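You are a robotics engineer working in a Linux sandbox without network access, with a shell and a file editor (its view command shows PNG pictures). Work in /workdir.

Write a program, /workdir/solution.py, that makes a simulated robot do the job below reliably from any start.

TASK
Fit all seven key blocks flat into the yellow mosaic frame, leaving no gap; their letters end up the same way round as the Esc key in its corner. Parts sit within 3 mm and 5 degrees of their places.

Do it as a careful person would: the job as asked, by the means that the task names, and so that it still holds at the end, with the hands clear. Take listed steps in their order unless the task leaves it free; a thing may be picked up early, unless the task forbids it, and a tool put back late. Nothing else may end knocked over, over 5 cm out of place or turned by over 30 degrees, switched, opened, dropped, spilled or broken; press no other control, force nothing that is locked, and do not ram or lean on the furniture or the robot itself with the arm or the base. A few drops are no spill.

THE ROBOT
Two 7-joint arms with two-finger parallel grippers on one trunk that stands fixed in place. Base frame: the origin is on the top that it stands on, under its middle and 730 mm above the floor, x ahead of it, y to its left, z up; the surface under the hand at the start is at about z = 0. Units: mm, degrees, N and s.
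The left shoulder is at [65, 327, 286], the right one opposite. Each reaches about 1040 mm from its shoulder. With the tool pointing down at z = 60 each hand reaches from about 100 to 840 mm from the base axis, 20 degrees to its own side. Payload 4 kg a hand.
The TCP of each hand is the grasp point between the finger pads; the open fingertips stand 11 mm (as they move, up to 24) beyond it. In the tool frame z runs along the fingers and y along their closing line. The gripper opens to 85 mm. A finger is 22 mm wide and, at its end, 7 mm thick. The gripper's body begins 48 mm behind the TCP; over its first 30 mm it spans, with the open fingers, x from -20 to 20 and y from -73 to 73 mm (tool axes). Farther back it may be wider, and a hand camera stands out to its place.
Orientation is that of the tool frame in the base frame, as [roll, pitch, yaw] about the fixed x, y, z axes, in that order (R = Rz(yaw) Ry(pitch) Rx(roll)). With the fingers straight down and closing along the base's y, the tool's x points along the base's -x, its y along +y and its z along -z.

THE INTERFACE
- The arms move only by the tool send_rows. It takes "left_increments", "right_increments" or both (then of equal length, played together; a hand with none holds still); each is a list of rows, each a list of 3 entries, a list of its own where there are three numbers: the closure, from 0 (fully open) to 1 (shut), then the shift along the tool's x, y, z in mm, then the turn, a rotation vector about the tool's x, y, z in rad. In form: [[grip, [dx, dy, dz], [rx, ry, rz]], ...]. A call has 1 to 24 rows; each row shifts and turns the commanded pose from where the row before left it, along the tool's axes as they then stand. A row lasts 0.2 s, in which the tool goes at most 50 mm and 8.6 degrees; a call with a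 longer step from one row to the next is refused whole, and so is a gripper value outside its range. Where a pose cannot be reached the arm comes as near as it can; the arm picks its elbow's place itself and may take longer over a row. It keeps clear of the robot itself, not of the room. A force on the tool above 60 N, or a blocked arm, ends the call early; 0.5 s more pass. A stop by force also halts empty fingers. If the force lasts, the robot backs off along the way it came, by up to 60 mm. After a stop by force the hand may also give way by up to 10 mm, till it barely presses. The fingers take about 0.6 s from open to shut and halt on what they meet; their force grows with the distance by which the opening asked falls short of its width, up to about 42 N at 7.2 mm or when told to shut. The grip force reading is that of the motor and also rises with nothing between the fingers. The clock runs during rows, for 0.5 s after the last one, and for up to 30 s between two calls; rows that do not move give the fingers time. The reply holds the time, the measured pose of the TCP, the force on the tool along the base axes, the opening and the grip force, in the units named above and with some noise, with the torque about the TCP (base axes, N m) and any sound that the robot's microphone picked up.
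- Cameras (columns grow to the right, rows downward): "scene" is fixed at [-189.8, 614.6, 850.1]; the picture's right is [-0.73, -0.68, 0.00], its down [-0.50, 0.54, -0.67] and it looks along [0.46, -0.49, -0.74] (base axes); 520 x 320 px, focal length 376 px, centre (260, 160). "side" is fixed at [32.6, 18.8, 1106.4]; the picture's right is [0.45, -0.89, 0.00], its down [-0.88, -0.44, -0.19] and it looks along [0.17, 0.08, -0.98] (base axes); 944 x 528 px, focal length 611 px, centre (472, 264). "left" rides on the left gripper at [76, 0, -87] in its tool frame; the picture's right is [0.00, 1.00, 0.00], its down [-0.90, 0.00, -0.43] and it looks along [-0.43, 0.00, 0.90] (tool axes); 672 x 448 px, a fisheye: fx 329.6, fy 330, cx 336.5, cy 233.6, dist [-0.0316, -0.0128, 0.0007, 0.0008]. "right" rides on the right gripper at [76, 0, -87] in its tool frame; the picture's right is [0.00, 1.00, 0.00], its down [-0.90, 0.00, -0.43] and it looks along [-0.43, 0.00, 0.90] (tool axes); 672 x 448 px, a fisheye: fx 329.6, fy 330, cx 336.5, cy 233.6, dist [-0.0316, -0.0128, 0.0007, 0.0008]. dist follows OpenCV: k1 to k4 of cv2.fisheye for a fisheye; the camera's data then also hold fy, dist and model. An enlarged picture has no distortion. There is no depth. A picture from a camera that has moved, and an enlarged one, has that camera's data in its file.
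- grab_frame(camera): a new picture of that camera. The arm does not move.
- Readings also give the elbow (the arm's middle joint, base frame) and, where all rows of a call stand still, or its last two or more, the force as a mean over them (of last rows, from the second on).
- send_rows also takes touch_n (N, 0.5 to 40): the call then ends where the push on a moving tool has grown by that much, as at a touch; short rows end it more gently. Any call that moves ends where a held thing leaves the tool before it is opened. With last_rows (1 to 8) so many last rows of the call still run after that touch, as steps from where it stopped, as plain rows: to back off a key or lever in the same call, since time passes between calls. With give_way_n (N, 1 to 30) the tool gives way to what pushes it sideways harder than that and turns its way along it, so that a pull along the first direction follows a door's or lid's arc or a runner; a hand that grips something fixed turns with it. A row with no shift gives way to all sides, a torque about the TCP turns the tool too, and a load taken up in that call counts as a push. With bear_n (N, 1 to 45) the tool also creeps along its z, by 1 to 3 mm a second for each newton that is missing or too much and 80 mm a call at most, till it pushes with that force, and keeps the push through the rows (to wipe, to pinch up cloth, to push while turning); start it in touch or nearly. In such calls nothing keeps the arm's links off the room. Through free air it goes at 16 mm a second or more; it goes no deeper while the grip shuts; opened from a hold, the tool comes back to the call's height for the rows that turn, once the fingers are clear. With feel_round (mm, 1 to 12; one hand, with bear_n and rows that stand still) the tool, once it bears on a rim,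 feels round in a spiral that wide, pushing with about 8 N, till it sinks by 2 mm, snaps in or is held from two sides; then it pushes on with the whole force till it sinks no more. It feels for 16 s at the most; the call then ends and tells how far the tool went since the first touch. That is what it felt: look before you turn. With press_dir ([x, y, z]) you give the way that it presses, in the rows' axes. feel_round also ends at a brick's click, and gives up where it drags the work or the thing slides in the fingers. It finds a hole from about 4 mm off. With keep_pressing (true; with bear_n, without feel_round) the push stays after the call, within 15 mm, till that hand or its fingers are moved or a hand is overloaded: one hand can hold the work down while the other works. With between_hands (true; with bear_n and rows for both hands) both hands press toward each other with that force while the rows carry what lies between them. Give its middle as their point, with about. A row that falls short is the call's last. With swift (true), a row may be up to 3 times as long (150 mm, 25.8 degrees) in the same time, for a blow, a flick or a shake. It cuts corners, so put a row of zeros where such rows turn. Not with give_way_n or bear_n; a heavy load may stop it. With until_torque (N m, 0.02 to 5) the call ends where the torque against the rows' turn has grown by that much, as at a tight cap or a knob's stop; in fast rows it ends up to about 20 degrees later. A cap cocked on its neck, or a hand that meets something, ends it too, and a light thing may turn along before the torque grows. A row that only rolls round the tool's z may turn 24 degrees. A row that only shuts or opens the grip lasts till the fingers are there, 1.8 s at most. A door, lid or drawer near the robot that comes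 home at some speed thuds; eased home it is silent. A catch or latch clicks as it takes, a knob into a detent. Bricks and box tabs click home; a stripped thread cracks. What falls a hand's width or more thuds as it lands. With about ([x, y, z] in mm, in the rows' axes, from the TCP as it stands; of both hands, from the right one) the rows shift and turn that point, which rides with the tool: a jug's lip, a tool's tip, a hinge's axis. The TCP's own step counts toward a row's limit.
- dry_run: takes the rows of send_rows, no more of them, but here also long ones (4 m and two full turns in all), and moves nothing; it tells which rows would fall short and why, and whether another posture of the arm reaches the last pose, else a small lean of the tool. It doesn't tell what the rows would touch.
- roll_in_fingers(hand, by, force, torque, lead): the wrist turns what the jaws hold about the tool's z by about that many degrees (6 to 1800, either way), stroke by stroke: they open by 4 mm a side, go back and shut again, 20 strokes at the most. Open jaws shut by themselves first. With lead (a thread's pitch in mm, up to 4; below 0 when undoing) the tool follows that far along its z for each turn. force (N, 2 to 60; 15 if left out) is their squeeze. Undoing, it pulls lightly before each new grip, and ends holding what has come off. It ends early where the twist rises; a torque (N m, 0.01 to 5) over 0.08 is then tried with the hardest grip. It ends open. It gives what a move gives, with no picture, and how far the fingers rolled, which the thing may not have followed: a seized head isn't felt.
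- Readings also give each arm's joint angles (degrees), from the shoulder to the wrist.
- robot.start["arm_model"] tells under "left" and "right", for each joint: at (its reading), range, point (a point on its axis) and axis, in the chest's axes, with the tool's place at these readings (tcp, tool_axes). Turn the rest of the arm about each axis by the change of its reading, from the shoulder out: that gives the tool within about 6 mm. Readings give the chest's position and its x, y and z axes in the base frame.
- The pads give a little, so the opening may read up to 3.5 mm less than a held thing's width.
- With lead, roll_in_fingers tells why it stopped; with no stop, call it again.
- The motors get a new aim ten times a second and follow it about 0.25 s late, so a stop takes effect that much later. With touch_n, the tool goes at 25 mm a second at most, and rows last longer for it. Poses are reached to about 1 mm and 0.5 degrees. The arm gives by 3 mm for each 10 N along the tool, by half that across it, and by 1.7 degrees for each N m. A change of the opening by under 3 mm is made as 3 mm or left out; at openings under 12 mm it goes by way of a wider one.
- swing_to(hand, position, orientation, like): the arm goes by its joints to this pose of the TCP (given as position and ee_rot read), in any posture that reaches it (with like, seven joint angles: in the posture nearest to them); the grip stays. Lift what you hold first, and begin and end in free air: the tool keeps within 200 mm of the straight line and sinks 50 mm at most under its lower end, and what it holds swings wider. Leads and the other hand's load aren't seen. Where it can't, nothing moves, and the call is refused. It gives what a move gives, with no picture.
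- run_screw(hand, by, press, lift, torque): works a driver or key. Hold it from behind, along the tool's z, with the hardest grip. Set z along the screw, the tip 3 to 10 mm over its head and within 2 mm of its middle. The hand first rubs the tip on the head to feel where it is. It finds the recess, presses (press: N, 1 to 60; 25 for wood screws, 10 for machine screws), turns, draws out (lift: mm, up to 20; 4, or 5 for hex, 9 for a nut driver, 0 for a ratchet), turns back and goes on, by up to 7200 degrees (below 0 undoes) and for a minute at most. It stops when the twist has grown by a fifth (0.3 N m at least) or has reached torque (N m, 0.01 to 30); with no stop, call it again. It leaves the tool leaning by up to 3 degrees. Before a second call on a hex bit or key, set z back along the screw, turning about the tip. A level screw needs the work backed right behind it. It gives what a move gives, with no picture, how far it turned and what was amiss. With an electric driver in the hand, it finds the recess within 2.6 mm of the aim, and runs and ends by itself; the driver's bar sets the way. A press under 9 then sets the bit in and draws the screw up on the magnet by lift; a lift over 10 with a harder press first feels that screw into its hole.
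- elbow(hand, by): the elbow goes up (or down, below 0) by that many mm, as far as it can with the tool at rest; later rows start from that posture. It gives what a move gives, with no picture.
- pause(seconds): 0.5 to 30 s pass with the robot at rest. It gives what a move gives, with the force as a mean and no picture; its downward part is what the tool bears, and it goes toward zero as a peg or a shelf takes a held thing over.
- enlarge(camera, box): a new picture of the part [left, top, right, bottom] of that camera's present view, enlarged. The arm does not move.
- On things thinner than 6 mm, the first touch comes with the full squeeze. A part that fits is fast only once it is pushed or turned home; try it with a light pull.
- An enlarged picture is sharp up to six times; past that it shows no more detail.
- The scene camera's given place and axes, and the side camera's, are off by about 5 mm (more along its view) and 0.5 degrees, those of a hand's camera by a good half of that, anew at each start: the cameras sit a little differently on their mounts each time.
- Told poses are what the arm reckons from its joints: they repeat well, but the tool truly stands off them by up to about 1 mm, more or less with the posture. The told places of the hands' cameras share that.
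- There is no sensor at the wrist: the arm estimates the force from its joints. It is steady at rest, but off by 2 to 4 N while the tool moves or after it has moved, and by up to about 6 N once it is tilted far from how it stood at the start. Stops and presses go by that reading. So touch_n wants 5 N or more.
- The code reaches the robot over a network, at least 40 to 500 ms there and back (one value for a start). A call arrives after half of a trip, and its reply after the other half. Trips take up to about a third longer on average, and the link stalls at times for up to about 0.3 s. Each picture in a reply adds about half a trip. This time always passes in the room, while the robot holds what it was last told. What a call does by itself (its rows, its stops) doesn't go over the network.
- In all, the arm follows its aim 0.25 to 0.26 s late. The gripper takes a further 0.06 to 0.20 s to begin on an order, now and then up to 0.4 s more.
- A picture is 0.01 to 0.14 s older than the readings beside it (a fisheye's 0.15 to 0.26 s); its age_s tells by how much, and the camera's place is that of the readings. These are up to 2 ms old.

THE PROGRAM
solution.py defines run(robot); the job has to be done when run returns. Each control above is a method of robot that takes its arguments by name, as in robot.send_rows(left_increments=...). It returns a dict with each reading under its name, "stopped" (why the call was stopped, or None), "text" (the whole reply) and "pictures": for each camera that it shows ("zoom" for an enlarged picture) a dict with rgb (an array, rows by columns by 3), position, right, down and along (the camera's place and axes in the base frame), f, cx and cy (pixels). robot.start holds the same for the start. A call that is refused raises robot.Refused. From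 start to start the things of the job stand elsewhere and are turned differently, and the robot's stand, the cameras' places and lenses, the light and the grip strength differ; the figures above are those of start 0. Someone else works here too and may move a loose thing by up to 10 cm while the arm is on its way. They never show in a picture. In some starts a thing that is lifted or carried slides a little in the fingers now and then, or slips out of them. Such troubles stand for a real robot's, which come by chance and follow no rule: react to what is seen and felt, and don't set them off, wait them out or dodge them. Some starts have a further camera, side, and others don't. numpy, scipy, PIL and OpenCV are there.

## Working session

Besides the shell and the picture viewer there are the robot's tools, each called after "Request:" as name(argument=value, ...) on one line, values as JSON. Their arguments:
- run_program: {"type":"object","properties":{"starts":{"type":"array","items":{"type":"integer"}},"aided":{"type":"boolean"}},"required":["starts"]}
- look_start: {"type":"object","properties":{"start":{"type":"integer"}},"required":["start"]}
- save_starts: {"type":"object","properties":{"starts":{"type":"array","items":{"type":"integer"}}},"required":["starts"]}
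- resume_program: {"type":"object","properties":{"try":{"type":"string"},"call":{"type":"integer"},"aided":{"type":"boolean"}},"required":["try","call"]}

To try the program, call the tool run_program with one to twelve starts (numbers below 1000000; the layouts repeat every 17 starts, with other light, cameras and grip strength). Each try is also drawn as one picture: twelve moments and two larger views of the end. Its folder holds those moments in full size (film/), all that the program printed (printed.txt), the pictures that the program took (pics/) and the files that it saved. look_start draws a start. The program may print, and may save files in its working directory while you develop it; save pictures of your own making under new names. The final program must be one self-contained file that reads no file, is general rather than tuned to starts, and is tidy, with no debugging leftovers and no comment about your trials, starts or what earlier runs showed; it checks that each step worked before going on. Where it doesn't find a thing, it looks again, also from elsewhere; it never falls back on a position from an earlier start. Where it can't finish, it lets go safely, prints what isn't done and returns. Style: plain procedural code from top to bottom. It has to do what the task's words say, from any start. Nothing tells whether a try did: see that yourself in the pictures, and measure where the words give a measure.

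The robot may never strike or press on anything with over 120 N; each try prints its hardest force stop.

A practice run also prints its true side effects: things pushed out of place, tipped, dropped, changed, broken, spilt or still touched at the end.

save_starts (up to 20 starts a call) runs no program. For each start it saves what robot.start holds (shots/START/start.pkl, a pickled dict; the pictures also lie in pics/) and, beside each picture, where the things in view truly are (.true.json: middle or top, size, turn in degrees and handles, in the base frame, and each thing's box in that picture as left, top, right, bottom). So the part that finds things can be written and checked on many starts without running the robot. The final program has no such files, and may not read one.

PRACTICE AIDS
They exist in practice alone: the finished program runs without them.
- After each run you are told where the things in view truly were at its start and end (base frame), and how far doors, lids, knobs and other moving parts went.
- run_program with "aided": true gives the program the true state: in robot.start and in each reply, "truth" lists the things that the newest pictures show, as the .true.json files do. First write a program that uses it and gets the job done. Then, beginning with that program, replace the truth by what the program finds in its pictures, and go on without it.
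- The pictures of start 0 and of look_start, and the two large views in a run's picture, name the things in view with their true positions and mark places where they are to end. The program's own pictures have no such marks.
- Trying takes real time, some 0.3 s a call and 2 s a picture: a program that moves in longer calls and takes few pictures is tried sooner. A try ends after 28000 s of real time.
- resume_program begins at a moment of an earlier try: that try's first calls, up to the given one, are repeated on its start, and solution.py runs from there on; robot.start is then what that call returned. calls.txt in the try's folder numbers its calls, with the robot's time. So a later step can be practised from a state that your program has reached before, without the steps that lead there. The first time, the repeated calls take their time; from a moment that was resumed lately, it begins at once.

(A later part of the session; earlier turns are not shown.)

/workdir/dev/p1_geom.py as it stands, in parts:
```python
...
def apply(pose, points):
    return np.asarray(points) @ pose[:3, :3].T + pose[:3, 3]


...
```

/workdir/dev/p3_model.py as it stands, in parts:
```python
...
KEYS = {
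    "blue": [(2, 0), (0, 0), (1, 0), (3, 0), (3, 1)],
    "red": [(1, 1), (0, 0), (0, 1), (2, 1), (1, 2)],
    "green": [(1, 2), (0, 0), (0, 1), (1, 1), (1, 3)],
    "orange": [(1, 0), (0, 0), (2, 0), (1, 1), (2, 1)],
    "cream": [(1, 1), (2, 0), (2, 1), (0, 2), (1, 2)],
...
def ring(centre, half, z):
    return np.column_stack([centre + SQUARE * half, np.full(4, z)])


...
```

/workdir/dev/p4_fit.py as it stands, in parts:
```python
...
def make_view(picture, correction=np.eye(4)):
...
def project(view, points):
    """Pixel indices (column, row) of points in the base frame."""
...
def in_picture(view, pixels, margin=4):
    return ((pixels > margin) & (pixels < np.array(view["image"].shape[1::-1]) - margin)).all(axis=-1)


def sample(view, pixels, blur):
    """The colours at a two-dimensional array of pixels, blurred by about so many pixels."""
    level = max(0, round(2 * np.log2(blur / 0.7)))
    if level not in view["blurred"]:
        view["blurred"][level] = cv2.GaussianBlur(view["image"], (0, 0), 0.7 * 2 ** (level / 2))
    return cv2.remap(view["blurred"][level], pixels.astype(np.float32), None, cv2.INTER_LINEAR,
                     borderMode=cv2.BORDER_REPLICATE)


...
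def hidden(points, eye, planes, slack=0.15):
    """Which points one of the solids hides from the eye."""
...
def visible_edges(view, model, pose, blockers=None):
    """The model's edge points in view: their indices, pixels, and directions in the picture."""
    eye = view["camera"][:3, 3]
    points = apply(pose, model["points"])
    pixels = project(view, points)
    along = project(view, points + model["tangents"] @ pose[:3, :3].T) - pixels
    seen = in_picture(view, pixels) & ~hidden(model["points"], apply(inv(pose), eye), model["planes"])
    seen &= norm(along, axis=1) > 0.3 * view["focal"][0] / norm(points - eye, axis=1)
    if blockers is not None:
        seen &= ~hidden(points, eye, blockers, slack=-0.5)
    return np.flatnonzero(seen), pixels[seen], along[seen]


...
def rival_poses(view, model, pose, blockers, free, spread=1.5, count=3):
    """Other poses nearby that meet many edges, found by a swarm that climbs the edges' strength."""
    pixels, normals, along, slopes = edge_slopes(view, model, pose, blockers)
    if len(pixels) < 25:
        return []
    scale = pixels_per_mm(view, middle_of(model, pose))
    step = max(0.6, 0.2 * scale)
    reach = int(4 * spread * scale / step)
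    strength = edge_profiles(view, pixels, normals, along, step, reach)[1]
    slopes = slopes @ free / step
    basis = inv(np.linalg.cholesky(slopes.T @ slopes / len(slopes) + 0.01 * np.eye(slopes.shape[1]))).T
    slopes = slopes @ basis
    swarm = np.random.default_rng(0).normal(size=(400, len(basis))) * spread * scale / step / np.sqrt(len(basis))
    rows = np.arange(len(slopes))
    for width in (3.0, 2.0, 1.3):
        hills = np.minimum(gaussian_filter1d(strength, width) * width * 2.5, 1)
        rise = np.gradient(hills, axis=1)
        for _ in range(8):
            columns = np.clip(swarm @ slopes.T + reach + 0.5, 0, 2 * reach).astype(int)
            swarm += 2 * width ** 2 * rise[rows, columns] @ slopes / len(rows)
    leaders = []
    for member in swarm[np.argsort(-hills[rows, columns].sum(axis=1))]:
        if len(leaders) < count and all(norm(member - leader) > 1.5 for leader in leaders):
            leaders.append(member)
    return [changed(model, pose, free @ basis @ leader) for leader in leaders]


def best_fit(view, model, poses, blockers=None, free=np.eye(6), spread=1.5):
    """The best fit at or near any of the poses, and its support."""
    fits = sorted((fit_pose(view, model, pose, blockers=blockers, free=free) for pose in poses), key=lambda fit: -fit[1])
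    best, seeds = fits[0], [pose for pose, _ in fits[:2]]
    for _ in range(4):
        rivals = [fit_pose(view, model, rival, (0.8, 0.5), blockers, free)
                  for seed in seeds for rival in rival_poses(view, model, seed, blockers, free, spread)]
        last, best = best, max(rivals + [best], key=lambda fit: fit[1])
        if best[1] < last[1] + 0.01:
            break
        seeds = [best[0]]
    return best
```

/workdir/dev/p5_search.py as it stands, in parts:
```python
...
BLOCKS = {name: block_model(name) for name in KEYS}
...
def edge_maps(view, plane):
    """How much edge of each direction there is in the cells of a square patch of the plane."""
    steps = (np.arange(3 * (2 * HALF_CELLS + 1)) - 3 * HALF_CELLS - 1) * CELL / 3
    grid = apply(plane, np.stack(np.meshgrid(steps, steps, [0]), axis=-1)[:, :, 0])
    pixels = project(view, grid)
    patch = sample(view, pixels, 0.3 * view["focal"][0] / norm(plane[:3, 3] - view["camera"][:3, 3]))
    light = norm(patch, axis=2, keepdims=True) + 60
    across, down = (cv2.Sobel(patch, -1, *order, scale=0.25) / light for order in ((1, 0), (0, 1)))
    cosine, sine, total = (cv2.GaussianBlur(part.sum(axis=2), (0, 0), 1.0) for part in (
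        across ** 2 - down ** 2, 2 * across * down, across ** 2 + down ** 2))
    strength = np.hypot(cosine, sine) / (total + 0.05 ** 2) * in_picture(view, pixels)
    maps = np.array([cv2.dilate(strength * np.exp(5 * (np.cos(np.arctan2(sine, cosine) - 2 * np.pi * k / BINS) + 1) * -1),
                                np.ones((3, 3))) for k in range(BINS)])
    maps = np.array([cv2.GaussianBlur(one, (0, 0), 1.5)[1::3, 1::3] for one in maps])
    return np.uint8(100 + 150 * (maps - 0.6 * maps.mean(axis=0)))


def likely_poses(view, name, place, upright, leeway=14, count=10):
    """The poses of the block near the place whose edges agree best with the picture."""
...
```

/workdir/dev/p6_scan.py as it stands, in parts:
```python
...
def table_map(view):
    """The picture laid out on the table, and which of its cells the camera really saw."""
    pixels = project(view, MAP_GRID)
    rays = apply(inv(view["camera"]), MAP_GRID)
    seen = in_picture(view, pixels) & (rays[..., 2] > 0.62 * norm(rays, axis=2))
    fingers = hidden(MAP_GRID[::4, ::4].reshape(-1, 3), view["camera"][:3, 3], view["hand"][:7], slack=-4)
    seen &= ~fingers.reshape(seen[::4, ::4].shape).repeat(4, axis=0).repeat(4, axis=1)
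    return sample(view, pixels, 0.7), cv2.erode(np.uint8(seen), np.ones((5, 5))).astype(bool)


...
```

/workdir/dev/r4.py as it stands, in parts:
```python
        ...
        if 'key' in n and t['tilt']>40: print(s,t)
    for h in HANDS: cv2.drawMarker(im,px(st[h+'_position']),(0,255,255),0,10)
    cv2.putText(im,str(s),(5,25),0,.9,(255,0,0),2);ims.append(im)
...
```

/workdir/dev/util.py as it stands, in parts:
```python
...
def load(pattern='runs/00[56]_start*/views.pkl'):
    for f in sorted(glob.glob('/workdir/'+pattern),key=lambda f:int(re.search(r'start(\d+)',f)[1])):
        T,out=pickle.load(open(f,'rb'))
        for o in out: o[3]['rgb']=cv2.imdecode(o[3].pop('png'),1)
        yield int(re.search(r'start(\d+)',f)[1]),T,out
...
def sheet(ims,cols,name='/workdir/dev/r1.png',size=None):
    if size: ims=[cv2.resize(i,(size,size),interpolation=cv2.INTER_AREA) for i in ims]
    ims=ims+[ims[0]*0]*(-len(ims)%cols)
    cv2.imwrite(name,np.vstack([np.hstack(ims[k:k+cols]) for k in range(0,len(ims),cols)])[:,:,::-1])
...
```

View /workdir/dev/r1.png

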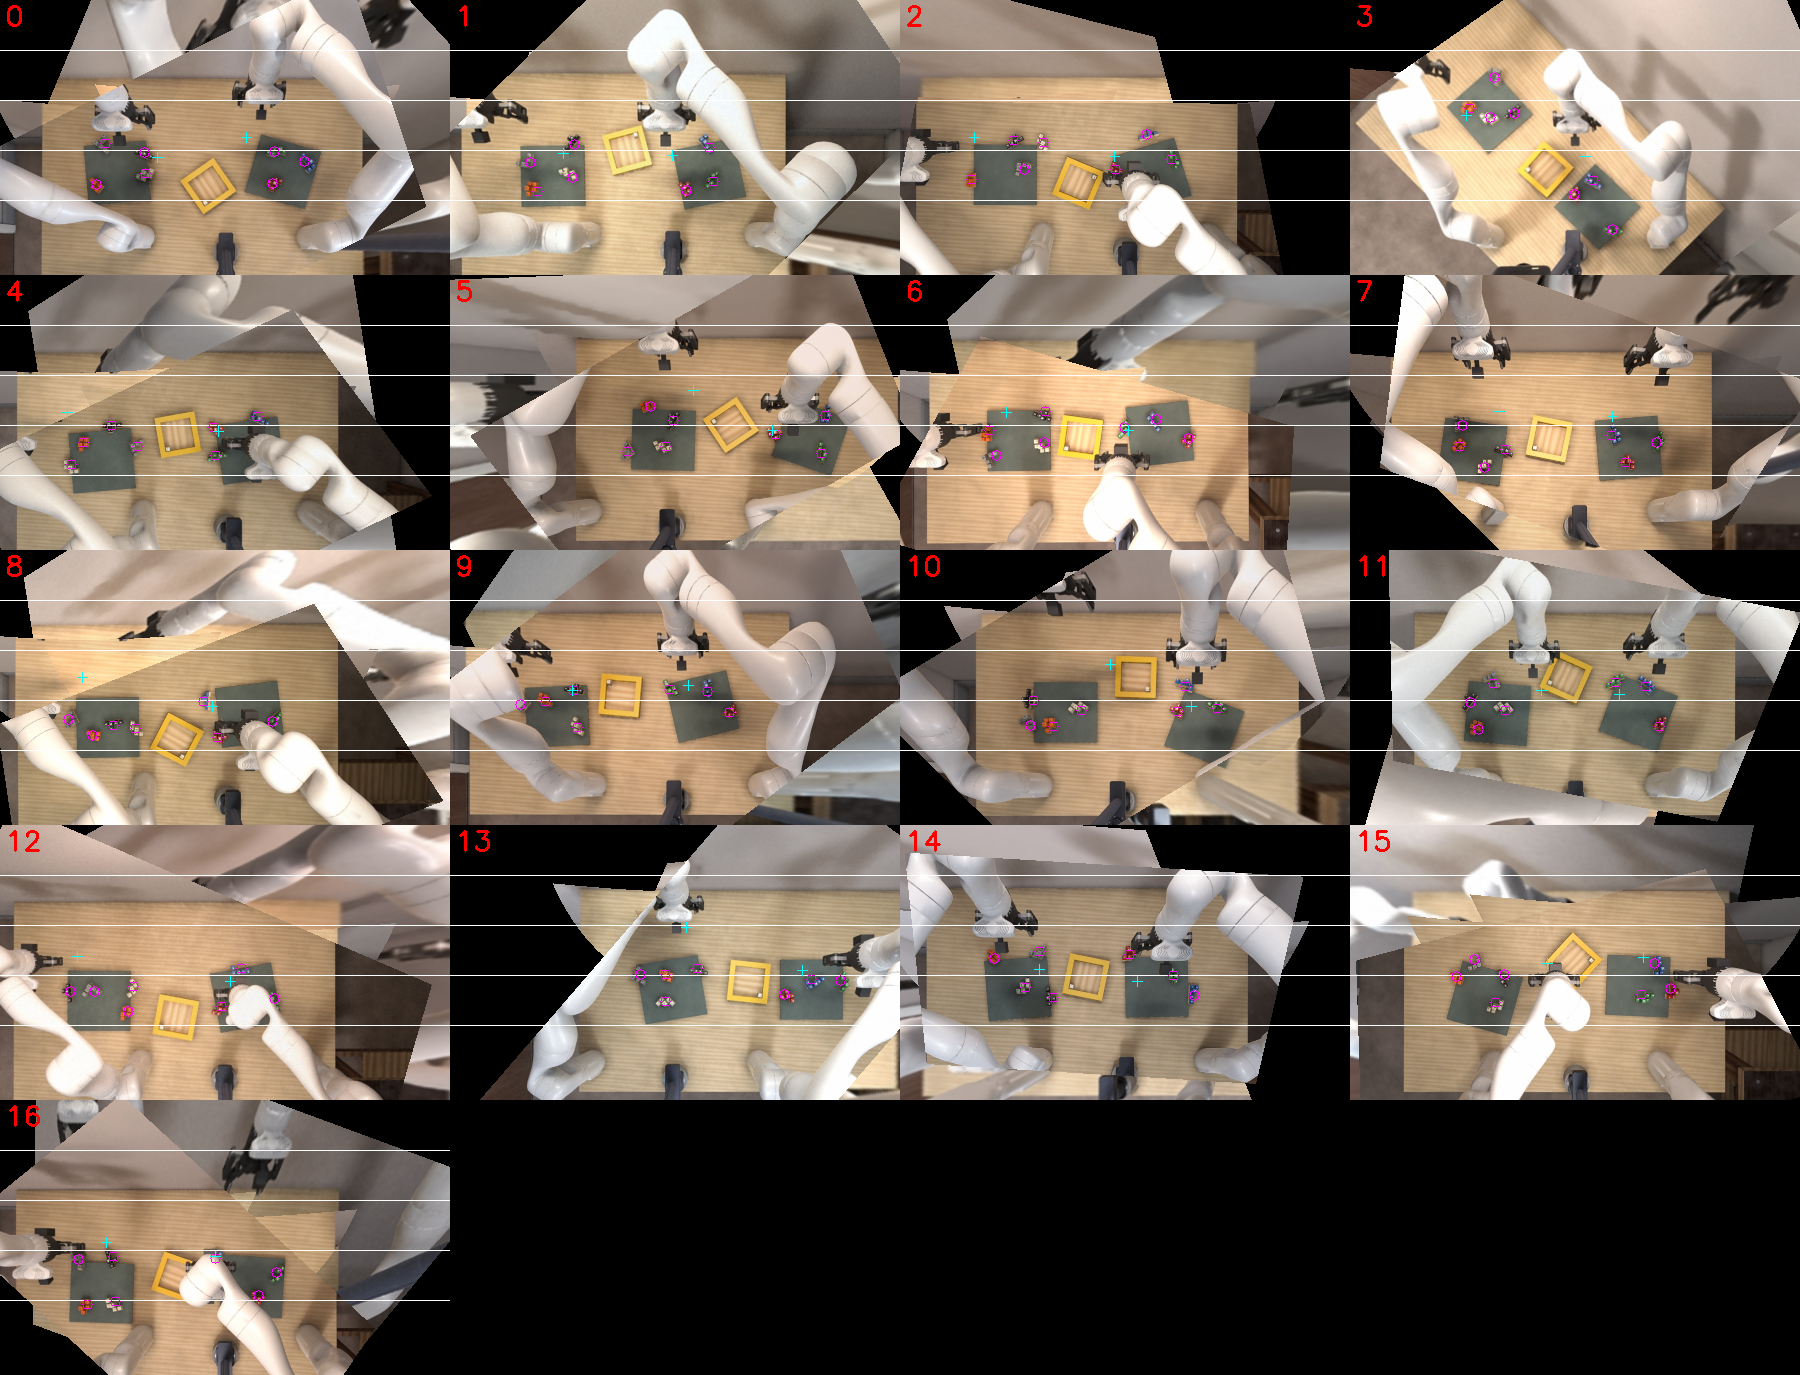

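```bash
cd /workdir; cat > dev/t_col.py <<'E'
for f in 'p1_geom p2_motion p3_model p3b_grip p4_fit p5_search util'.split(): exec(open(f'/workdir/dev/{f}.py').read())
rng=np.random.default_rng(0);C={};W=[]
for s,T,out in load():
    for kind,h,n,p,tool in out:
        if kind!='survey' and 'key' in n:
            v=make_view(p);name=n.split()[0];t=T[n];m=BLOCKS[name]
            place=np.array([*(t['centre'][:2]+rng.uniform(-10,10,2)),22])
            pose,sup=best_fit(v,m,likely_poses(v,name,place,t['tilt']<40,count=4))
            for k,key in enumerate(m['keys']):
                pts=np.vstack([ring(key,5.3,32.65 if k==0 else 17.4)]+[np.array([[*(key+d),13]]) for d in np.array([[1,0],[0,1],[-1,0],[0,-1]])*7.7])
                ok=~hidden(pts,apply(inv(pose),v['camera'][:3,3]),m['planes'],.6)
                if ok.sum()>1: C.setdefault(name,[]).append(np.median(sample(v,project(v,apply(pose,pts[ok]))[None],1)[0],axis=0))
            for d in ([70,0,0],[-70,0,0]):
                q=project(v,place+d)
                if in_picture(v,q): C.setdefault('ground',[]).append(sample(v,q[None,None],2)[0,0])
            if kind=='far' and s<23 or t['tilt']>40:
                w=[(best_fit(v,BLOCKS[o],likely_poses(v,o,place,True,count=3))[1],o) for o in KEYS if o!=name or t['tilt']>40]
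                W.append((round(sup,2),name,round(max(w)[0],2),max(w)[1]))
print([tuple(map(str,w)) for w in W])
im=np.full((900,900,3),255,np.uint8)
col=dict(red=(255,0,0),green=(0,160,0),blue=(0,0,255),orange=(255,140,0),cream=(200,200,0),grey=(128,128,128),black=(0,0,0),ground=(255,0,255))
for n,c in C.items():
    c=np.array(c);u=(c[:,0]-c[:,1])/(c.max(1)+20);w=(c[:,1]-c[:,2])/(c.max(1)+20)
    print(n,np.percentile(u,[1,50,99]),np.percentile(w,[1,50,99]),np.percentile(c.max(1),[1,50,99]))
    for a,b in zip(u,w): cv2.circle(im,(int(450+a*500),int(450-b*500)),2,col[n],-1)
sheet([im],1)
E
OMP_NUM_THREADS=1 python dev/t_col.py
```

```text
[('0.79', 'green', '0.53', 'orange'), ('0.79', 'black', '0.65', 'grey'), ('0.64', 'cream', '0.49', 'red'), ('0.75', 'grey', '0.63', 'black'), ('0.74', 'red', '0.62', 'orange'), ('0.8', 'blue', '0.64', 'black'), ('0.63', 'cream', '0.53', 'red'), ('0.81', 'black', '0.7', 'grey'), ('0.69', 'grey', '0.61', 'cream'), ('0.72', 'orange', '0.57', 'red'), ('0.7', 'blue', '0.63', 'orange'), ('0.7', 'red', '0.63', 'orange'), ('0.76', 'green', '0.59', 'orange'), ('0.61', 'cream', '0.54', 'orange'), ('0.8', 'black', '0.66', 'grey'), ('0.68', 'grey', '0.56', 'cream'), ('0.77', 'orange', '0.64', 'black'), ('0.68', 'blue', '0.35', 'black'), ('0.79', 'red', '0.67', 'orange'), ('0.8', 'green', '0.54', 'red'), ('0.73', 'blue', '0.36', 'orange'), ('0.62', 'cream', '0.56', 'red'), ('0.73', 'black', '0.65', 'orange'), ('0.74', 'orange', '0.6', 'cream'), ('0.76', 'grey', '0.64', 'black'), ('0.73', 'blue', '0.63', 'black'), ('0.7', 'red', '0.6', 'orange'), ('0.77', 'green', '0.56', 'orange'), ('0.81', 'black', '0.68', 'orange'), ('0.77', 'orange', '0.62', 'cream'), ('0.76', 'grey', '0.51', 'cream'), ('0.7', 'cream', '0.56', 'red'), ('0.76', 'blue', '0.63',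 'orange'), ('0.77', 'red', '0.59', 'orange'), ('0.75', 'green', '0.51', 'blue'), ('0.57', 'cream', '0.51', 'red'), ('0.78', 'black', '0.65', 'orange'), ('0.79', 'orange', '0.66', 'blue'), ('0.74', 'grey', '0.54', 'blue'), ('0.76', 'blue', '0.61', 'red'), ('0.76', 'red', '0.61', 'orange'), ('0.75', 'green', '0.52', 'orange'), ('0.76', 'blue', '0.52', 'blue'), ('0.77', 'blue', '0.36', 'blue')]
green [-0.45 -0.34 -0.18] [0.23 0.33 0.39] [ 79.32 134.62 182.74]
ground [-0.1   0.04  0.25] [0.   0.12 0.21] [ 62.18 123.76 254.25]
black [0.01 0.08 0.19] [-0.03  0.05  0.12] [ 36.3   71.74 136.95]
cream [-0.    0.08  0.14] [0.04 0.11 0.16] [116.88 206.89 254.74]
grey [-0.01  0.06  0.12] [-0.02  0.05  0.09] [ 82.63 149.   217.47]
red [0.46 0.57 0.65] [0.01 0.04 0.06] [125.16 169.74 250.92]
blue [-0.22 -0.16  0.04] [-0.32 -0.27  0.07] [ 77.44 146.32 210.13]
orange [0.3  0.43 0.52] [0.13 0.2  0.28] [149.04 225.99 254.68]
```

View /workdir/dev/r1.png

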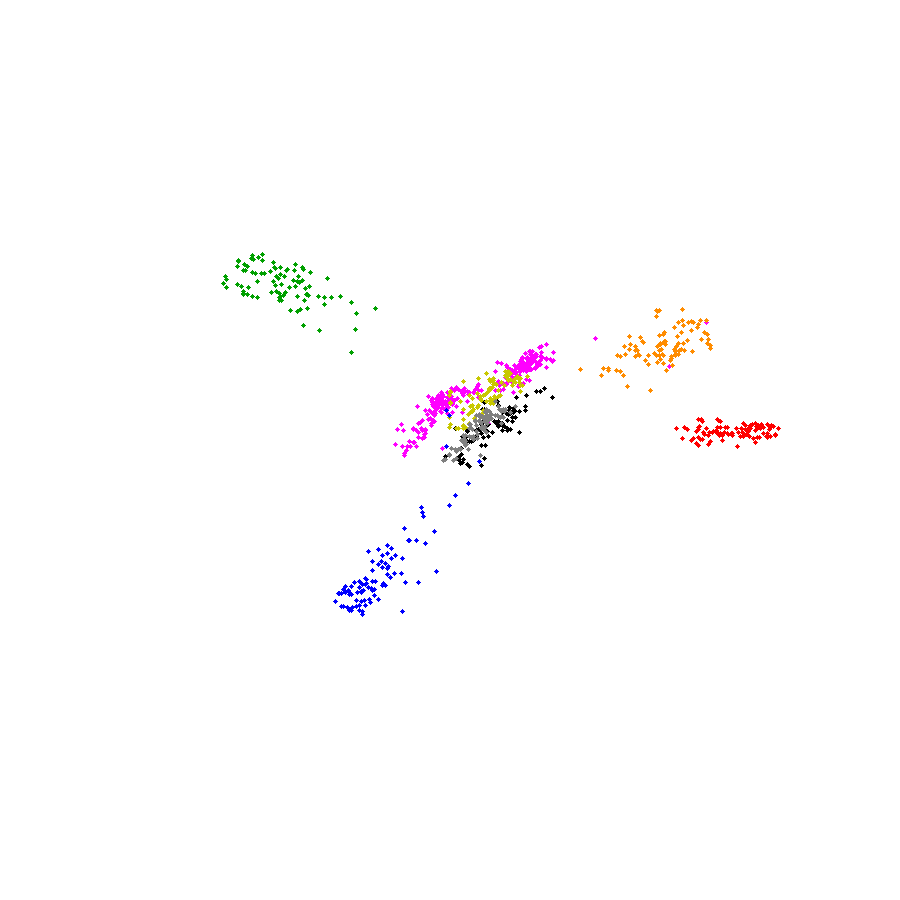

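```bash
mkdir -p /workdir/src; cd /workdir/src; cat > a_poses.py <<'E'
"""Fits the seven key blocks into the mosaic frame, working from the two hand cameras.

Things are located by fitting their shapes to the edges in enlarged pictures. Each block is taken by
its tall key, measured again in the fingers, lowered into its place by touch, and checked from above.
Units are mm, degrees and N; poses are 4 x 4 matrices in the base frame.
"""
import itertools

import cv2
import numpy as np
from numpy.linalg import inv, norm
from scipy.ndimage import gaussian_filter1d
from scipy.optimize import least_squares
from scipy.spatial import ConvexHull
from scipy.spatial.transform import Rotation

HANDS = ("left", "right")

state = {}


class Setback(Exception):
    """A step did not work."""


# ---------------------------------------------------------------- poses

def shift(x=0.0, y=0.0, z=0.0):
    pose = np.eye(4)
    pose[:3, 3] = x, y, z
    return pose


def turn(x=0.0, y=0.0, z=0.0):
    """The turn by a rotation vector."""
    pose = np.eye(4)
    pose[:3, :3] = cv2.Rodrigues(np.radians([x, y, z]))[0]
    return pose


def turn_of(pose):
    return Rotation.from_matrix(pose[:3, :3]).as_rotvec(degrees=True)


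def apply(pose, points):
    return np.asarray(points) @ pose[:3, :3].T + pose[:3, 3]


def heading(vector):
    return np.degrees(np.arctan2(vector[1], vector[0]))


def wrap(angle):
    return (angle + 180.0) % 360.0 - 180.0


def tilt_of(pose):
    return np.degrees(np.arccos(np.clip(pose[2, 2], -1, 1)))


def facing(direction):
    """The least turn that makes the z axis point along the direction."""
    axis = np.array([-direction[1], direction[0], 0])
    return turn(*axis / max(norm(axis), 1e-9) * heading([direction[2], norm(axis)]))


def level(pose, height):
    """The pose laid flat at that height."""
    return shift(pose[0, 3], pose[1, 3], height) @ turn(z=heading(pose[:, 0]))


DOWN = turn(x=180)
E
cat > b_shapes.py <<'E'


# ---------------------------------------------------------------- shapes

# The one tiling with all letters upright: (column, row) of each block's keys in the frame, the tall key
# first. The Esc key is at (0, 0).
LAYOUT = {
    "blue": [(4, 0), (2, 0), (3, 0), (5, 0), (5, 1)],
    "red": [(2, 1), (1, 0), (1, 1), (3, 1), (2, 2)],
    "green": [(1, 3), (0, 1), (0, 2), (1, 2), (1, 4)],
    "grey": [(0, 5), (0, 3), (0, 4), (1, 5), (2, 5)],
    "black": [(5, 3), (5, 2), (4, 3), (5, 4), (5, 5)],
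    "orange": [(3, 4), (2, 4), (4, 4), (3, 5), (4, 5)],
    "cream": [(3, 2), (4, 1), (4, 2), (2, 3), (3, 3)],
}
PITCH = 19.05
# Square cross-sections as (half width, height).
BASE_BOTTOM, BASE_TOP = (9.25, 0.5), (9.25, 8.15)
LOW_CAP = [(8.62, 8.15), (6.72, 17.4)]
TALL_CAP = [(8.62, 8.15), (7.85, 15.5), (7.85, 30.8), (7.28, 32.65)]
FRAME_HALF, WELL_HALF, WELL_FLOOR, ESC_OFFSET = 79.45, 57.79, 10.48, 48.0
WELL_TOP, RIM = (WELL_HALF, 19.68), (59.38, 21.35)
SQUARE = np.array([[1, 1], [-1, 1], [-1, -1], [1, -1]])


def ring(centre, half, z):
    return np.column_stack([centre + SQUARE * half, np.full(4, z)])


def ring_edges(corners):
    return list(zip(corners, np.roll(corners, -1, axis=0)))


def planes_of(lower, upper):
    """The six planes (outward normal, offset) of the solid between two rings."""
    sides = np.cross(np.roll(lower, -1, axis=0) - lower, upper - lower)
    normals = np.vstack([sides / norm(sides, axis=1, keepdims=True), [[0, 0, -1], [0, 0, 1]]])
    points = np.vstack([lower, lower[:1], upper[:1]])
    return np.column_stack([normals, -(normals * points).sum(axis=1)])


def make_model(solids, edges=None, spacing=4.0):
    """A shape as convex solids, with points spread along its edges."""
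    if edges is None:
        edges = [edge for lower, upper in solids for edge in ring_edges(lower) + ring_edges(upper) + list(zip(lower, upper))]
    points, tangents = [], []
    for start, end in edges:
        count = max(1, round(norm(end - start) / spacing))
        points += [start + (end - start) * (k + 0.5) / count for k in range(count)]
        tangents += [(end - start) / norm(end - start)] * count
    return dict(planes=np.array([planes_of(*solid) for solid in solids]), corners=np.array(solids).reshape(-1, 3),
                points=np.array(points), tangents=np.array(tangents))


def key_cap(centre, sections):
    rings = [ring(centre, half, z) for half, z in sections]
    solids = list(zip(rings, rings[1:]))
    slopes = [edge for lower, upper in solids[:2] for edge in zip(lower, upper)]
    return solids, ring_edges(rings[0]) + ring_edges(rings[-1]) + slopes


def block_model(name, spacing):
    """A block about the middle of its tall key's underside: x to the right, y up the letters."""
    cells = [(column - LAYOUT[name][0][0], LAYOUT[name][0][1] - row) for column, row in LAYOUT[name]]
    keys = np.multiply(cells, PITCH)
    solids, edges, paint = [], [], []
    for cell, centre in zip(cells, keys):
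        sections = TALL_CAP if cell == (0, 0) else LOW_CAP
        cap_solids, cap_edges = key_cap(centre, sections)
        joined = np.array([[(cell[0] + x, cell[1]) in cells, (cell[0], cell[1] + y) in cells] for x, y in SQUARE])
        lower, upper = (ring(centre, np.where(joined, PITCH - half, half), z) for half, z in (BASE_BOTTOM, BASE_TOP))
        solids += cap_solids + [(lower, upper)]
        edges += cap_edges + [edge for k, edge in enumerate(zip(lower, upper)) if not joined[k].any()]
        edges += [edge for k, edge in enumerate(ring_edges(lower)) if not joined[k, (k + 1) % 2]]
        paint += list(ring(centre, 5.3, sections[-1][1])) + [sum(edge) / 2 for edge in ring_edges(ring(centre, 8.2, 13))]
    model = make_model(solids, edges, spacing)
    model.update(keys=keys, paint=np.array(paint), parts=norm(model["points"][:, None, :2] - keys, axis=2).argmin(axis=1))
    return model


def frame_model():
    """The frame about the middle of its underside, with the Esc key at -x, +y."""
    esc = np.array([-ESC_OFFSET, ESC_OFFSET])
    solids, edges = key_cap(esc, [(half, WELL_FLOOR + z) for half, z in LOW_CAP])
    solids.append([ring(esc, half, WELL_FLOOR + z) for half, z in (BASE_BOTTOM, BASE_TOP)])
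    solids.append([ring(0, FRAME_HALF, 0), ring(0, FRAME_HALF, WELL_FLOOR)])
    for yaw, sections in itertools.product((0, 90, 180, 270), (((WELL_HALF, 0), WELL_TOP), (WELL_TOP, RIM))):
        solids.append([apply(turn(z=yaw), ring([(FRAME_HALF + inner) / 2, 0], [(FRAME_HALF - inner) / 2, FRAME_HALF], z))
                       for inner, z in sections])
    for half, z in ((FRAME_HALF, 0), (FRAME_HALF, RIM[1]), RIM, WELL_TOP, (WELL_HALF, WELL_FLOOR)):
        edges += ring_edges(ring(0, half, z))
    model = make_model(solids, edges)
    model.update(parts=np.int_(abs(model["points"][:, :2] - esc).max(axis=1) < 9))
    return model


def fingertip(opening):
    """How far the fingertips stand beyond the TCP."""
    return np.interp(opening, [17, 30, 43, 60, 85], [24.3, 23.6, 22.3, 19.3, 11.2])


def finger_solids(opening):
    """The pads, their brackets, the links and the palm, in the tool frame."""
    tip, pad = fingertip(opening), opening / 2
    solids = [[ring(0, [40, 48], -130), ring(0, [20, 40], -48)]]
    for side, sections in itertools.product((-1, 1), (
            ((11, pad, pad + 7.5, tip - 38), (11, pad, pad + 7.5, tip)),
            ((13.5, pad + 1, pad + 24, tip - 60), (13.5, pad + 1, pad + 14, tip - 11)),
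            ((20, 5, 73, -78), (15, pad + 5, pad + 32, tip - 42)))):
        solids.append([ring([0, side * (near + far) / 2], [half, (far - near) / 2], z) for half, near, far, z in sections])
    return solids


def hand_model(opening):
    """The fingers with the wrist and what is mounted on it."""
    mounted = [[ring([x, 0], half, back), ring([x, 0], half, front)] for x, half, back, front in (
        (0, 46, -340, -130), (55, [25, 48], -160, -115), (72, [28, 16], -115, -80), (-52, [14, 22], -115, -68))]
    return make_model(finger_solids(opening) + mounted, spacing=5.0)


FULL_OPENING, TAKING_OPENING, LEAVING_OPENING, KEY_WIDTH = 85.0, 32.0, 23.0, 2 * TALL_CAP[1][0]
BLOCKS = {name: block_model(name, 3.0) for name in LAYOUT}
COARSE_BLOCKS = {name: block_model(name, 6.0) for name in LAYOUT}
FRAME = frame_model()
GRIPPER = {opening: hand_model(opening) for opening in (FULL_OPENING, TAKING_OPENING, LEAVING_OPENING)}


def middle_of(model, pose):
    return apply(pose, model["corners"].mean(axis=0))


def lowest_of(model, pose):
    return apply(pose, model["corners"])[:, 2].min()


def gap_between(model, pose, other):
    return norm(apply(pose, model["corners"]) - apply(other, model["corners"]), axis=1).max()


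def touching(model, pose, other, other_pose, margin):
    """Whether two shapes come nearer to each other than the margin."""
    relative = inv(other_pose) @ pose
    for points, solid in ((apply(relative, model["points"]), other), (apply(inv(relative), other["points"]), model)):
        points = points[((points > solid["corners"].min(axis=0) - margin)
                         & (points < solid["corners"].max(axis=0) + margin)).all(axis=1)]
        if (solid["planes"][..., :3] @ points.T + solid["planes"][..., 3:] < margin).all(axis=1).any():
            return True
    return False
E
cat > c_fit.py <<'E'


# ---------------------------------------------------------------- fitting a shape to a picture

# A small change of a pose is a shift and a turn; the turn counts as the way that a point goes at LEVER mm.
LEVER = 30.0
ANY_CHANGE = np.eye(6)
FLAT_CHANGE = ANY_CHANGE[:, [0, 1, 2, 5]]


def make_view(picture, correction=np.eye(4)):
    """A picture with its camera: the pose as told, and as corrected."""
    told = shift(*picture["position"])
    told[:3, :3] = Rotation.from_matrix(np.column_stack([picture["right"], picture["down"], picture["along"]])).as_matrix()
    return dict(told=told, camera=told @ correction, image=picture["rgb"].astype(np.float32), blurred={},
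                focal=np.array([picture["f"], picture.get("fy", picture["f"])]),
                centre=np.array([picture["cx"], picture["cy"]]), fisheye=picture.get("dist"))


def project(view, points):
    """Pixel indices (column, row) of points."""
    local = apply(inv(view["camera"]), points)
    if view["fisheye"] is None:
        flat = local[..., :2] / np.maximum(local[..., 2:], 1.0)
    else:
        radius = norm(local[..., :2], axis=-1, keepdims=True) + 1e-9
        angle = np.arctan2(radius, local[..., 2:])
        flat = local[..., :2] / radius * angle * np.polyval([*view["fisheye"][::-1], 1], angle ** 2)
    return flat * view["focal"] + view["centre"] - 0.5


def pixels_per_mm(view, point):
    return view["focal"][0] / norm(point - view["camera"][:3, 3])


def in_picture(view, pixels):
    return ((pixels > 4) & (pixels < np.array(view["image"].shape[1::-1]) - 4)).all(axis=-1)


def sample(view, pixels, blur):
    """The colours at a two-dimensional array of pixels, blurred by about so many pixels."""
    grade = max(0, round(2 * np.log2(blur / 0.7)))
    if grade not in view["blurred"]:
        view["blurred"][grade] = cv2.GaussianBlur(view["image"], (0, 0), 0.7 * 2 ** (grade / 2))
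    return cv2.remap(view["blurred"][grade], pixels.astype(np.float32), None, cv2.INTER_LINEAR,
                     borderMode=cv2.BORDER_REPLICATE)


def hidden(points, eye, planes, slack):
    """Which points one of the solids, shrunk by the slack, hides from the eye."""
    normals = np.float32(planes[..., :3].reshape(-1, 3))
    depth = normals @ np.float32(points.T) + np.float32(planes[..., 3].reshape(-1, 1) + slack)
    slope = normals @ np.float32(eye - points).T + np.float32(1e-9)
    crossing = (-depth / slope).reshape(len(planes), 6, len(points))
    entering = (slope < 0).reshape(crossing.shape)
    enter = np.where(entering, crossing, 0).max(axis=1)
    leave = np.where(entering, 1, crossing).min(axis=1)
    return (np.maximum(enter, 0) < leave).any(axis=0)


def visible(view, model, pose, points, blockers):
    """The indices of those of the model's points that the picture shows."""
    eye = view["camera"][:3, 3]
    index = np.flatnonzero(in_picture(view, project(view, apply(pose, points)))
                           & ~hidden(points, apply(inv(pose), eye), model["planes"], 0.15))
    return index[~hidden(apply(pose, points[index]), eye, blockers, -0.4)]


def edge_slopes(view, model, pose, blockers):
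    """The visible edge points, and how a small change of the pose moves them across their edges."""
    index = visible(view, model, pose, model["points"], blockers)
    points, middle = apply(pose, model["points"][index]), middle_of(model, pose)
    pixels = project(view, points)
    along = project(view, points + model["tangents"][index] @ pose[:3, :3].T) - pixels
    keep = norm(along, axis=1) > 0.3 * pixels_per_mm(view, middle)
    index, points, pixels, along = index[keep], points[keep], pixels[keep], along[keep]
    normals = along[:, ::-1] * [1, -1] / norm(along, axis=1, keepdims=True)
    pull = np.stack([((project(view, points + step) - pixels) * normals).sum(axis=1) for step in np.eye(3)], axis=1)
    return index, (pixels, normals, along), np.hstack([pull, np.cross(points - middle, pull) / LEVER])


def edge_profiles(view, edges, step, count):
    """For each edge point and each step across its edge: the contrast, and the strength of an edge there."""
    pixels, normals, along = edges
    across = pixels[:, None] + np.arange(-count - 3, count + 4)[:, None] * step * normals[:, None]
    colours = sum(sample(view, across + k * along[:, None], step) for k in (-1.2, -0.6, 0, 0.6, 1.2)) / 5
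    contrast = norm(colours[:, 4:] - colours[:, :-4], axis=2) / (norm(colours[:, 2:-2], axis=2) + 60)
    middle = contrast[:, 1:-1]
    peak = (middle >= contrast[:, :-2]) & (middle > contrast[:, 2:])
    return contrast, peak * middle ** 2 / (middle ** 2 + 0.05 ** 2)


def changed(model, pose, change):
    middle = middle_of(model, pose)
    return shift(*middle + change[:3]) @ turn(*np.degrees(change[3:] / LEVER)) @ shift(*-middle) @ pose


def fit_pose(view, model, pose, blockers, free=ANY_CHANGE, reaches=(1.2, 0.8, 0.5)):
    """Pull the model's edges onto the picture's. Gives the pose and its support: the share of edges met,
    on the whole and in the weakest part."""
    scale = pixels_per_mm(view, middle_of(model, pose))
    for reach in np.maximum(np.repeat(reaches, 2) * scale, 1.8):
        index, edges, slopes = edge_slopes(view, model, pose, blockers)
        if len(index) < 30:
            return pose, 0.0
        step = max(0.6, reach / 7)
        count = int(np.ceil(reach / step))
        steps, rows = np.arange(-count, count + 1) * step, np.arange(len(index))
        contrast, strength = edge_profiles(view, edges, step, count)
        best = (strength * (1 + np.minimum(contrast[:, 1:-1], 0.4)) * np.exp(-(steps / reach) ** 2)).argmax(axis=1)
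        before, peak, after = (contrast[rows, best + k] for k in range(3))
        between = (before - after) / np.minimum(2 * (before + after) - 4 * peak, -1e-6)
        misses = offsets = steps[best] + step * np.clip(between, -0.5, 0.5)
        strength, slopes = strength[rows, best], slopes @ free
        for _ in range(4):
            weighted = slopes.T * strength / (1 + (misses / (0.35 * reach)) ** 2) ** 2
            change = np.linalg.solve(weighted @ slopes + 0.01 * scale ** 2 * np.eye(len(weighted)), weighted @ offsets)
            misses = offsets - slopes @ change
        pose = changed(model, pose, free @ change)
    met = strength * np.exp(-(misses / max(0.4 * scale, 1.2)) ** 2)
    parts = model["parts"][index]
    by_part = (np.bincount(parts, met) + 4 * met.mean()) / (np.bincount(parts) + 4)
    return pose, (met.mean() + by_part.min()) / 2


def rival_poses(view, model, pose, blockers, free):
    """Other poses nearby that meet many edges, found by a swarm that climbs the edges' strength."""
    index, edges, slopes = edge_slopes(view, model, pose, blockers)
    if len(index) < 30:
        return []
    scale = pixels_per_mm(view, middle_of(model, pose))
    step = max(0.6, 0.2 * scale)
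    reach, rows = int(6 * scale / step), np.arange(len(index))
    strength = edge_profiles(view, edges, step, reach)[1]
    slopes = slopes @ free / step
    basis = inv(np.linalg.cholesky(slopes.T @ slopes / len(rows) + 0.01 * np.eye(slopes.shape[1]))).T
    slopes = slopes @ basis
    swarm = np.random.default_rng(0).normal(0, reach / 4 / np.sqrt(len(basis)), (400, len(basis)))
    for width in (3.0, 2.0, 1.3):
        hills = np.minimum(gaussian_filter1d(strength, width) * width * 2.5, 1)
        rise = np.gradient(hills, axis=1)
        for _ in range(8):
            columns = np.clip(swarm @ slopes.T + reach + 0.5, 0, 2 * reach).astype(int)
            swarm += 2 * width ** 2 * rise[rows, columns] @ slopes / len(rows)
    leaders = []
    for member in swarm[np.argsort(-hills[rows, columns].sum(axis=1))]:
        if len(leaders) < 3 and all(norm(member - leader) > 1.5 for leader in leaders):
            leaders.append(member)
    return [changed(model, pose, free @ basis @ leader) for leader in leaders]


def best_fit(view, model, poses, blockers, free=ANY_CHANGE):
    """The best fit at or near any of the poses, and its support."""
    fits = sorted((fit_pose(view, model, pose, blockers, free) for pose in poses), key=lambda fit: -fit[1])
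    best, seeds = fits[0], [pose for pose, _ in fits[:2]]
    for _ in range(4):
        rivals = [fit_pose(view, model, rival, blockers, free, (0.8, 0.5))
                  for seed in seeds for rival in rival_poses(view, model, seed, blockers, free)]
        last, best = best, max(rivals + [best], key=lambda fit: fit[1])
        if best[1] < last[1] + 0.01:
            break
        seeds = [best[0]]
    return best
E
cat > d_search.py <<'E'


# ---------------------------------------------------------------- telling a block in any attitude

# Red less green and green less blue, over the brightness; black, grey and cream are all plain.
TINTS = {"red": (0.56, 0.04), "orange": (0.41, 0.2), "green": (-0.3, 0.3), "blue": (-0.12, -0.2), "plain": (0.07, 0.09)}
DIRECTIONS, CELL, HALF_CELLS, LEEWAY = 12, 1.5, 56, 16


def has_colour(view, name, pose, blockers):
    model = BLOCKS[name]
    points = model["paint"][visible(view, model, pose, model["paint"], blockers)]
    if len(points) < 3:
        return False
    colours = sample(view, project(view, apply(pose, points))[None], 1)[0]
    tint = np.median(-np.diff(colours, axis=1) / (colours.max(axis=1, keepdims=True) + 20), axis=0)
    return min(TINTS, key=lambda kind: norm(tint - TINTS[kind])) == (name if name in TINTS else "plain")


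def edge_tensor(colours):
    """Each cell's squared contrast, and the same times the cosine and sine of twice its direction."""
    light = norm(colours, axis=2, keepdims=True) + 60
    across, down = (cv2.Sobel(colours, -1, *order, scale=0.25) / light for order in ((1, 0), (0, 1)))
    return [part.sum(axis=2) for part in (across ** 2 + down ** 2, across ** 2 - down ** 2, 2 * across * down)]


def edge_maps(view, plane):
    """How much edge of each direction there is in the cells of a square patch of the plane."""
    steps = (np.arange(3 * (2 * HALF_CELLS + 1)) - 3 * HALF_CELLS - 1) * CELL / 3
    pixels = project(view, apply(plane, np.stack(np.meshgrid(steps, steps, [0]), axis=-1)[:, :, 0]))
    patch = sample(view, pixels, 0.3 * pixels_per_mm(view, plane[:3, 3]))
    total, cosine, sine = (cv2.GaussianBlur(part, (0, 0), 1.0) for part in edge_tensor(patch))
    strength = np.hypot(cosine, sine) / (total + 0.05 ** 2) * in_picture(view, pixels)
    maps = [strength * np.exp(-5 - 5 * np.cos(np.arctan2(sine, cosine) - 2 * np.pi * k / DIRECTIONS)) for k in range(DIRECTIONS)]
    maps = np.array([cv2.GaussianBlur(cv2.dilate(one, np.ones((3, 3))), (0, 0), 1.5)[1::3, 1::3] for one in maps])
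    return np.uint8(100 + 150 * (maps - 0.6 * maps.mean(axis=0)))


def sphere_points(count):
    heights = 1 - (2 * np.arange(count) + 1) / count
    angles = np.arange(count) * np.pi * (3 - np.sqrt(5))
    return np.column_stack([np.sqrt(1 - heights ** 2) * np.cos(angles), np.sqrt(1 - heights ** 2) * np.sin(angles), heights])


def likely_poses(view, name, spot, upright):
    """The few poses of the block near the spot, upright or else, whose edges agree best with the picture."""
    model = COARSE_BLOCKS[name]
    middle, ray = model["corners"].mean(axis=0), spot - view["camera"][:3, 3]
    plane = shift(*spot) @ facing(ray)
    size = 2 * LEEWAY + 1
    windows = np.lib.stride_tricks.sliding_window_view(edge_maps(view, plane), (size, size), axis=(1, 2))
    rolls = np.arange(0, 360, 6)
    spins = np.exp(1j * np.radians(rolls))
    found = []
    for direction in sphere_points(340):
        aspect = inv(facing(direction)) @ shift(*-middle)
        up = (complex(*aspect[:2, 2]) * spins * complex(*plane[2, :2]).conjugate()).real + aspect[2, 2] * plane[2, 2]
        wanted = (up > np.cos(np.radians(30))) == upright
        if not wanted.any():
            continue
        seen = ~hidden(model["points"], middle - direction * norm(ray), model["planes"], 0.15)
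        ends = apply(aspect, [model["points"][seen], (model["points"] + model["tangents"])[seen]])
        flat = (ends[..., 0] + 1j * ends[..., 1]) / (1 + ends[..., 2] / norm(ray))
        long = abs(flat[1] - flat[0]) > 0.45
        cells, angles = flat[0, long] / CELL, np.angle(flat[1] - flat[0], deg=True)[long]
        for roll, spin in zip(rolls[wanted], spins[wanted]):
            rows, columns = (np.clip(np.round(part).astype(int) + HALF_CELLS - LEEWAY, 0, windows.shape[1] - 1)
                             for part in ((cells * spin).imag, (cells * spin).real))
            directions = np.round((angles + roll) * DIRECTIONS / 180).astype(int) % DIRECTIONS
            scores = windows[directions, rows, columns].sum(axis=0, dtype=np.uint16)
            found.append((int(scores.max()) - 115 * len(cells), scores.argmax(), roll, aspect))
    poses = []
    for _, best, roll, aspect in sorted(found, key=lambda entry: -entry[0])[:200]:
        row, column = divmod(best, size)
        pose = plane @ shift((column - LEEWAY) * CELL, (row - LEEWAY) * CELL) @ turn(z=roll) @ aspect
        if len(poses) < 5 and all(gap_between(model, pose, other) > 7 for other in poses):
            poses.append(pose)
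    return poses


def at_rest(model, pose):
    """The pose tipped onto the nearest face of its hull."""
    faces = ConvexHull(model["corners"]).equations[:, :3] @ pose[:3, :3].T
    middle = middle_of(model, pose)
    return shift(*middle) @ inv(facing(-faces[faces[:, 2].argmin()])) @ shift(*-middle) @ pose


# ---------------------------------------------------------------- maps of the table, from wide pictures

MAP_CELL, MAP_HEIGHT = 2.5, 20.0
MAP_GRID = np.stack(np.meshgrid(np.arange(-100, 950, MAP_CELL), np.arange(-900, 900, MAP_CELL), [MAP_HEIGHT],
                                indexing="ij"), axis=-1)[:, :, 0]


def map_cell(points):
    return np.int32(np.round((points[..., :2] - MAP_GRID[0, 0, :2]) / MAP_CELL))


def shrunk(mask, radius):
    return cv2.distanceTransform(np.uint8(mask), cv2.DIST_L2, 3) * MAP_CELL > radius


def table_map(view):
    """The picture laid out on the table, and which of its cells the camera really saw."""
    pixels, rays = project(view, MAP_GRID), apply(inv(view["camera"]), MAP_GRID)
    fingers = hidden(MAP_GRID[::4, ::4].reshape(-1, 3), view["camera"][:3, 3], view["fingers"], -3)
    fingers = fingers.reshape(pixels[::4, ::4].shape[:2]).repeat(4, axis=0).repeat(4, axis=1)
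    return sample(view, pixels, 0.7), shrunk(in_picture(view, pixels) & (rays[..., 2] > 0.62 * norm(rays, axis=2)) & ~fingers, 6)


def covered_by(view, corners):
    """The cells of the map that a thing with these corners covers in the view, with a border."""
    eye = view["camera"][:3, 3]
    cells = map_cell(eye + (corners - eye) * (eye[2] - MAP_HEIGHT) / np.maximum(eye[2] - corners[:, 2:], 40))
    cover = cv2.fillConvexPoly(np.zeros(MAP_GRID.shape[:2], np.uint8), cv2.convexHull(cells[:, ::-1].copy()), 1)
    return ~shrunk(cover == 0, 10)


def frame_guess(colours, seen):
    """Where a yellow square ring shows best in the map, but for quarter turns."""
    red, green, blue = np.moveaxis(colours, 2, 0)
    yellow = np.float32((np.minimum(red, green) - blue) / (np.maximum(red, green) + 20))
    yellow[~seen] = np.median(yellow[seen])
    steps = np.arange(-54, 55) * MAP_CELL
    square = np.stack(np.meshgrid(steps, steps, [0], indexing="ij"), axis=-1)[:, :, 0]
    guesses = []
    for yaw in range(0, 90, 5):
        beyond = abs(apply(turn(z=-yaw), square)).max(axis=2) - (FRAME_HALF + RIM[0]) / 2
        rim, inside, outside = (cv2.filter2D(yellow, -1, np.float32(band / band.sum()))
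                                for band in (abs(beyond) < 8, abs(beyond + 19) < 6, abs(beyond - 21) < 7))
        score = rim - np.maximum(inside, outside)
        guesses.append((score.max(), shift(*MAP_GRID.reshape(-1, 3)[score.argmax(), :2]) @ turn(z=yaw)))
    return max(guesses, key=lambda guess: guess[0])[1]


def busiest_spot(colours, unexplained, whole):
    """The middle of the patch where edges of two directions lie densest, as on a key block; or None."""
    parts = edge_tensor(colours)
    total, cosine, sine = (cv2.GaussianBlur(part * unexplained / (parts[0] + 0.15 ** 2), (0, 0), 3) for part in parts)
    busy = cv2.GaussianBlur(total - np.hypot(cosine, sine), (0, 0), 4)
    peak = np.unravel_index((busy * whole).argmax(), busy.shape)
    if busy[peak] < 0.21:
        return None
    spot = MAP_GRID[peak]
    for _ in range(3):
        patch = (norm(MAP_GRID - spot, axis=2) < 48) & (busy > 0.4 * busy[peak])
        spot = MAP_GRID[patch].mean(axis=0)
    return spot
E
```

```text
(no output)
```

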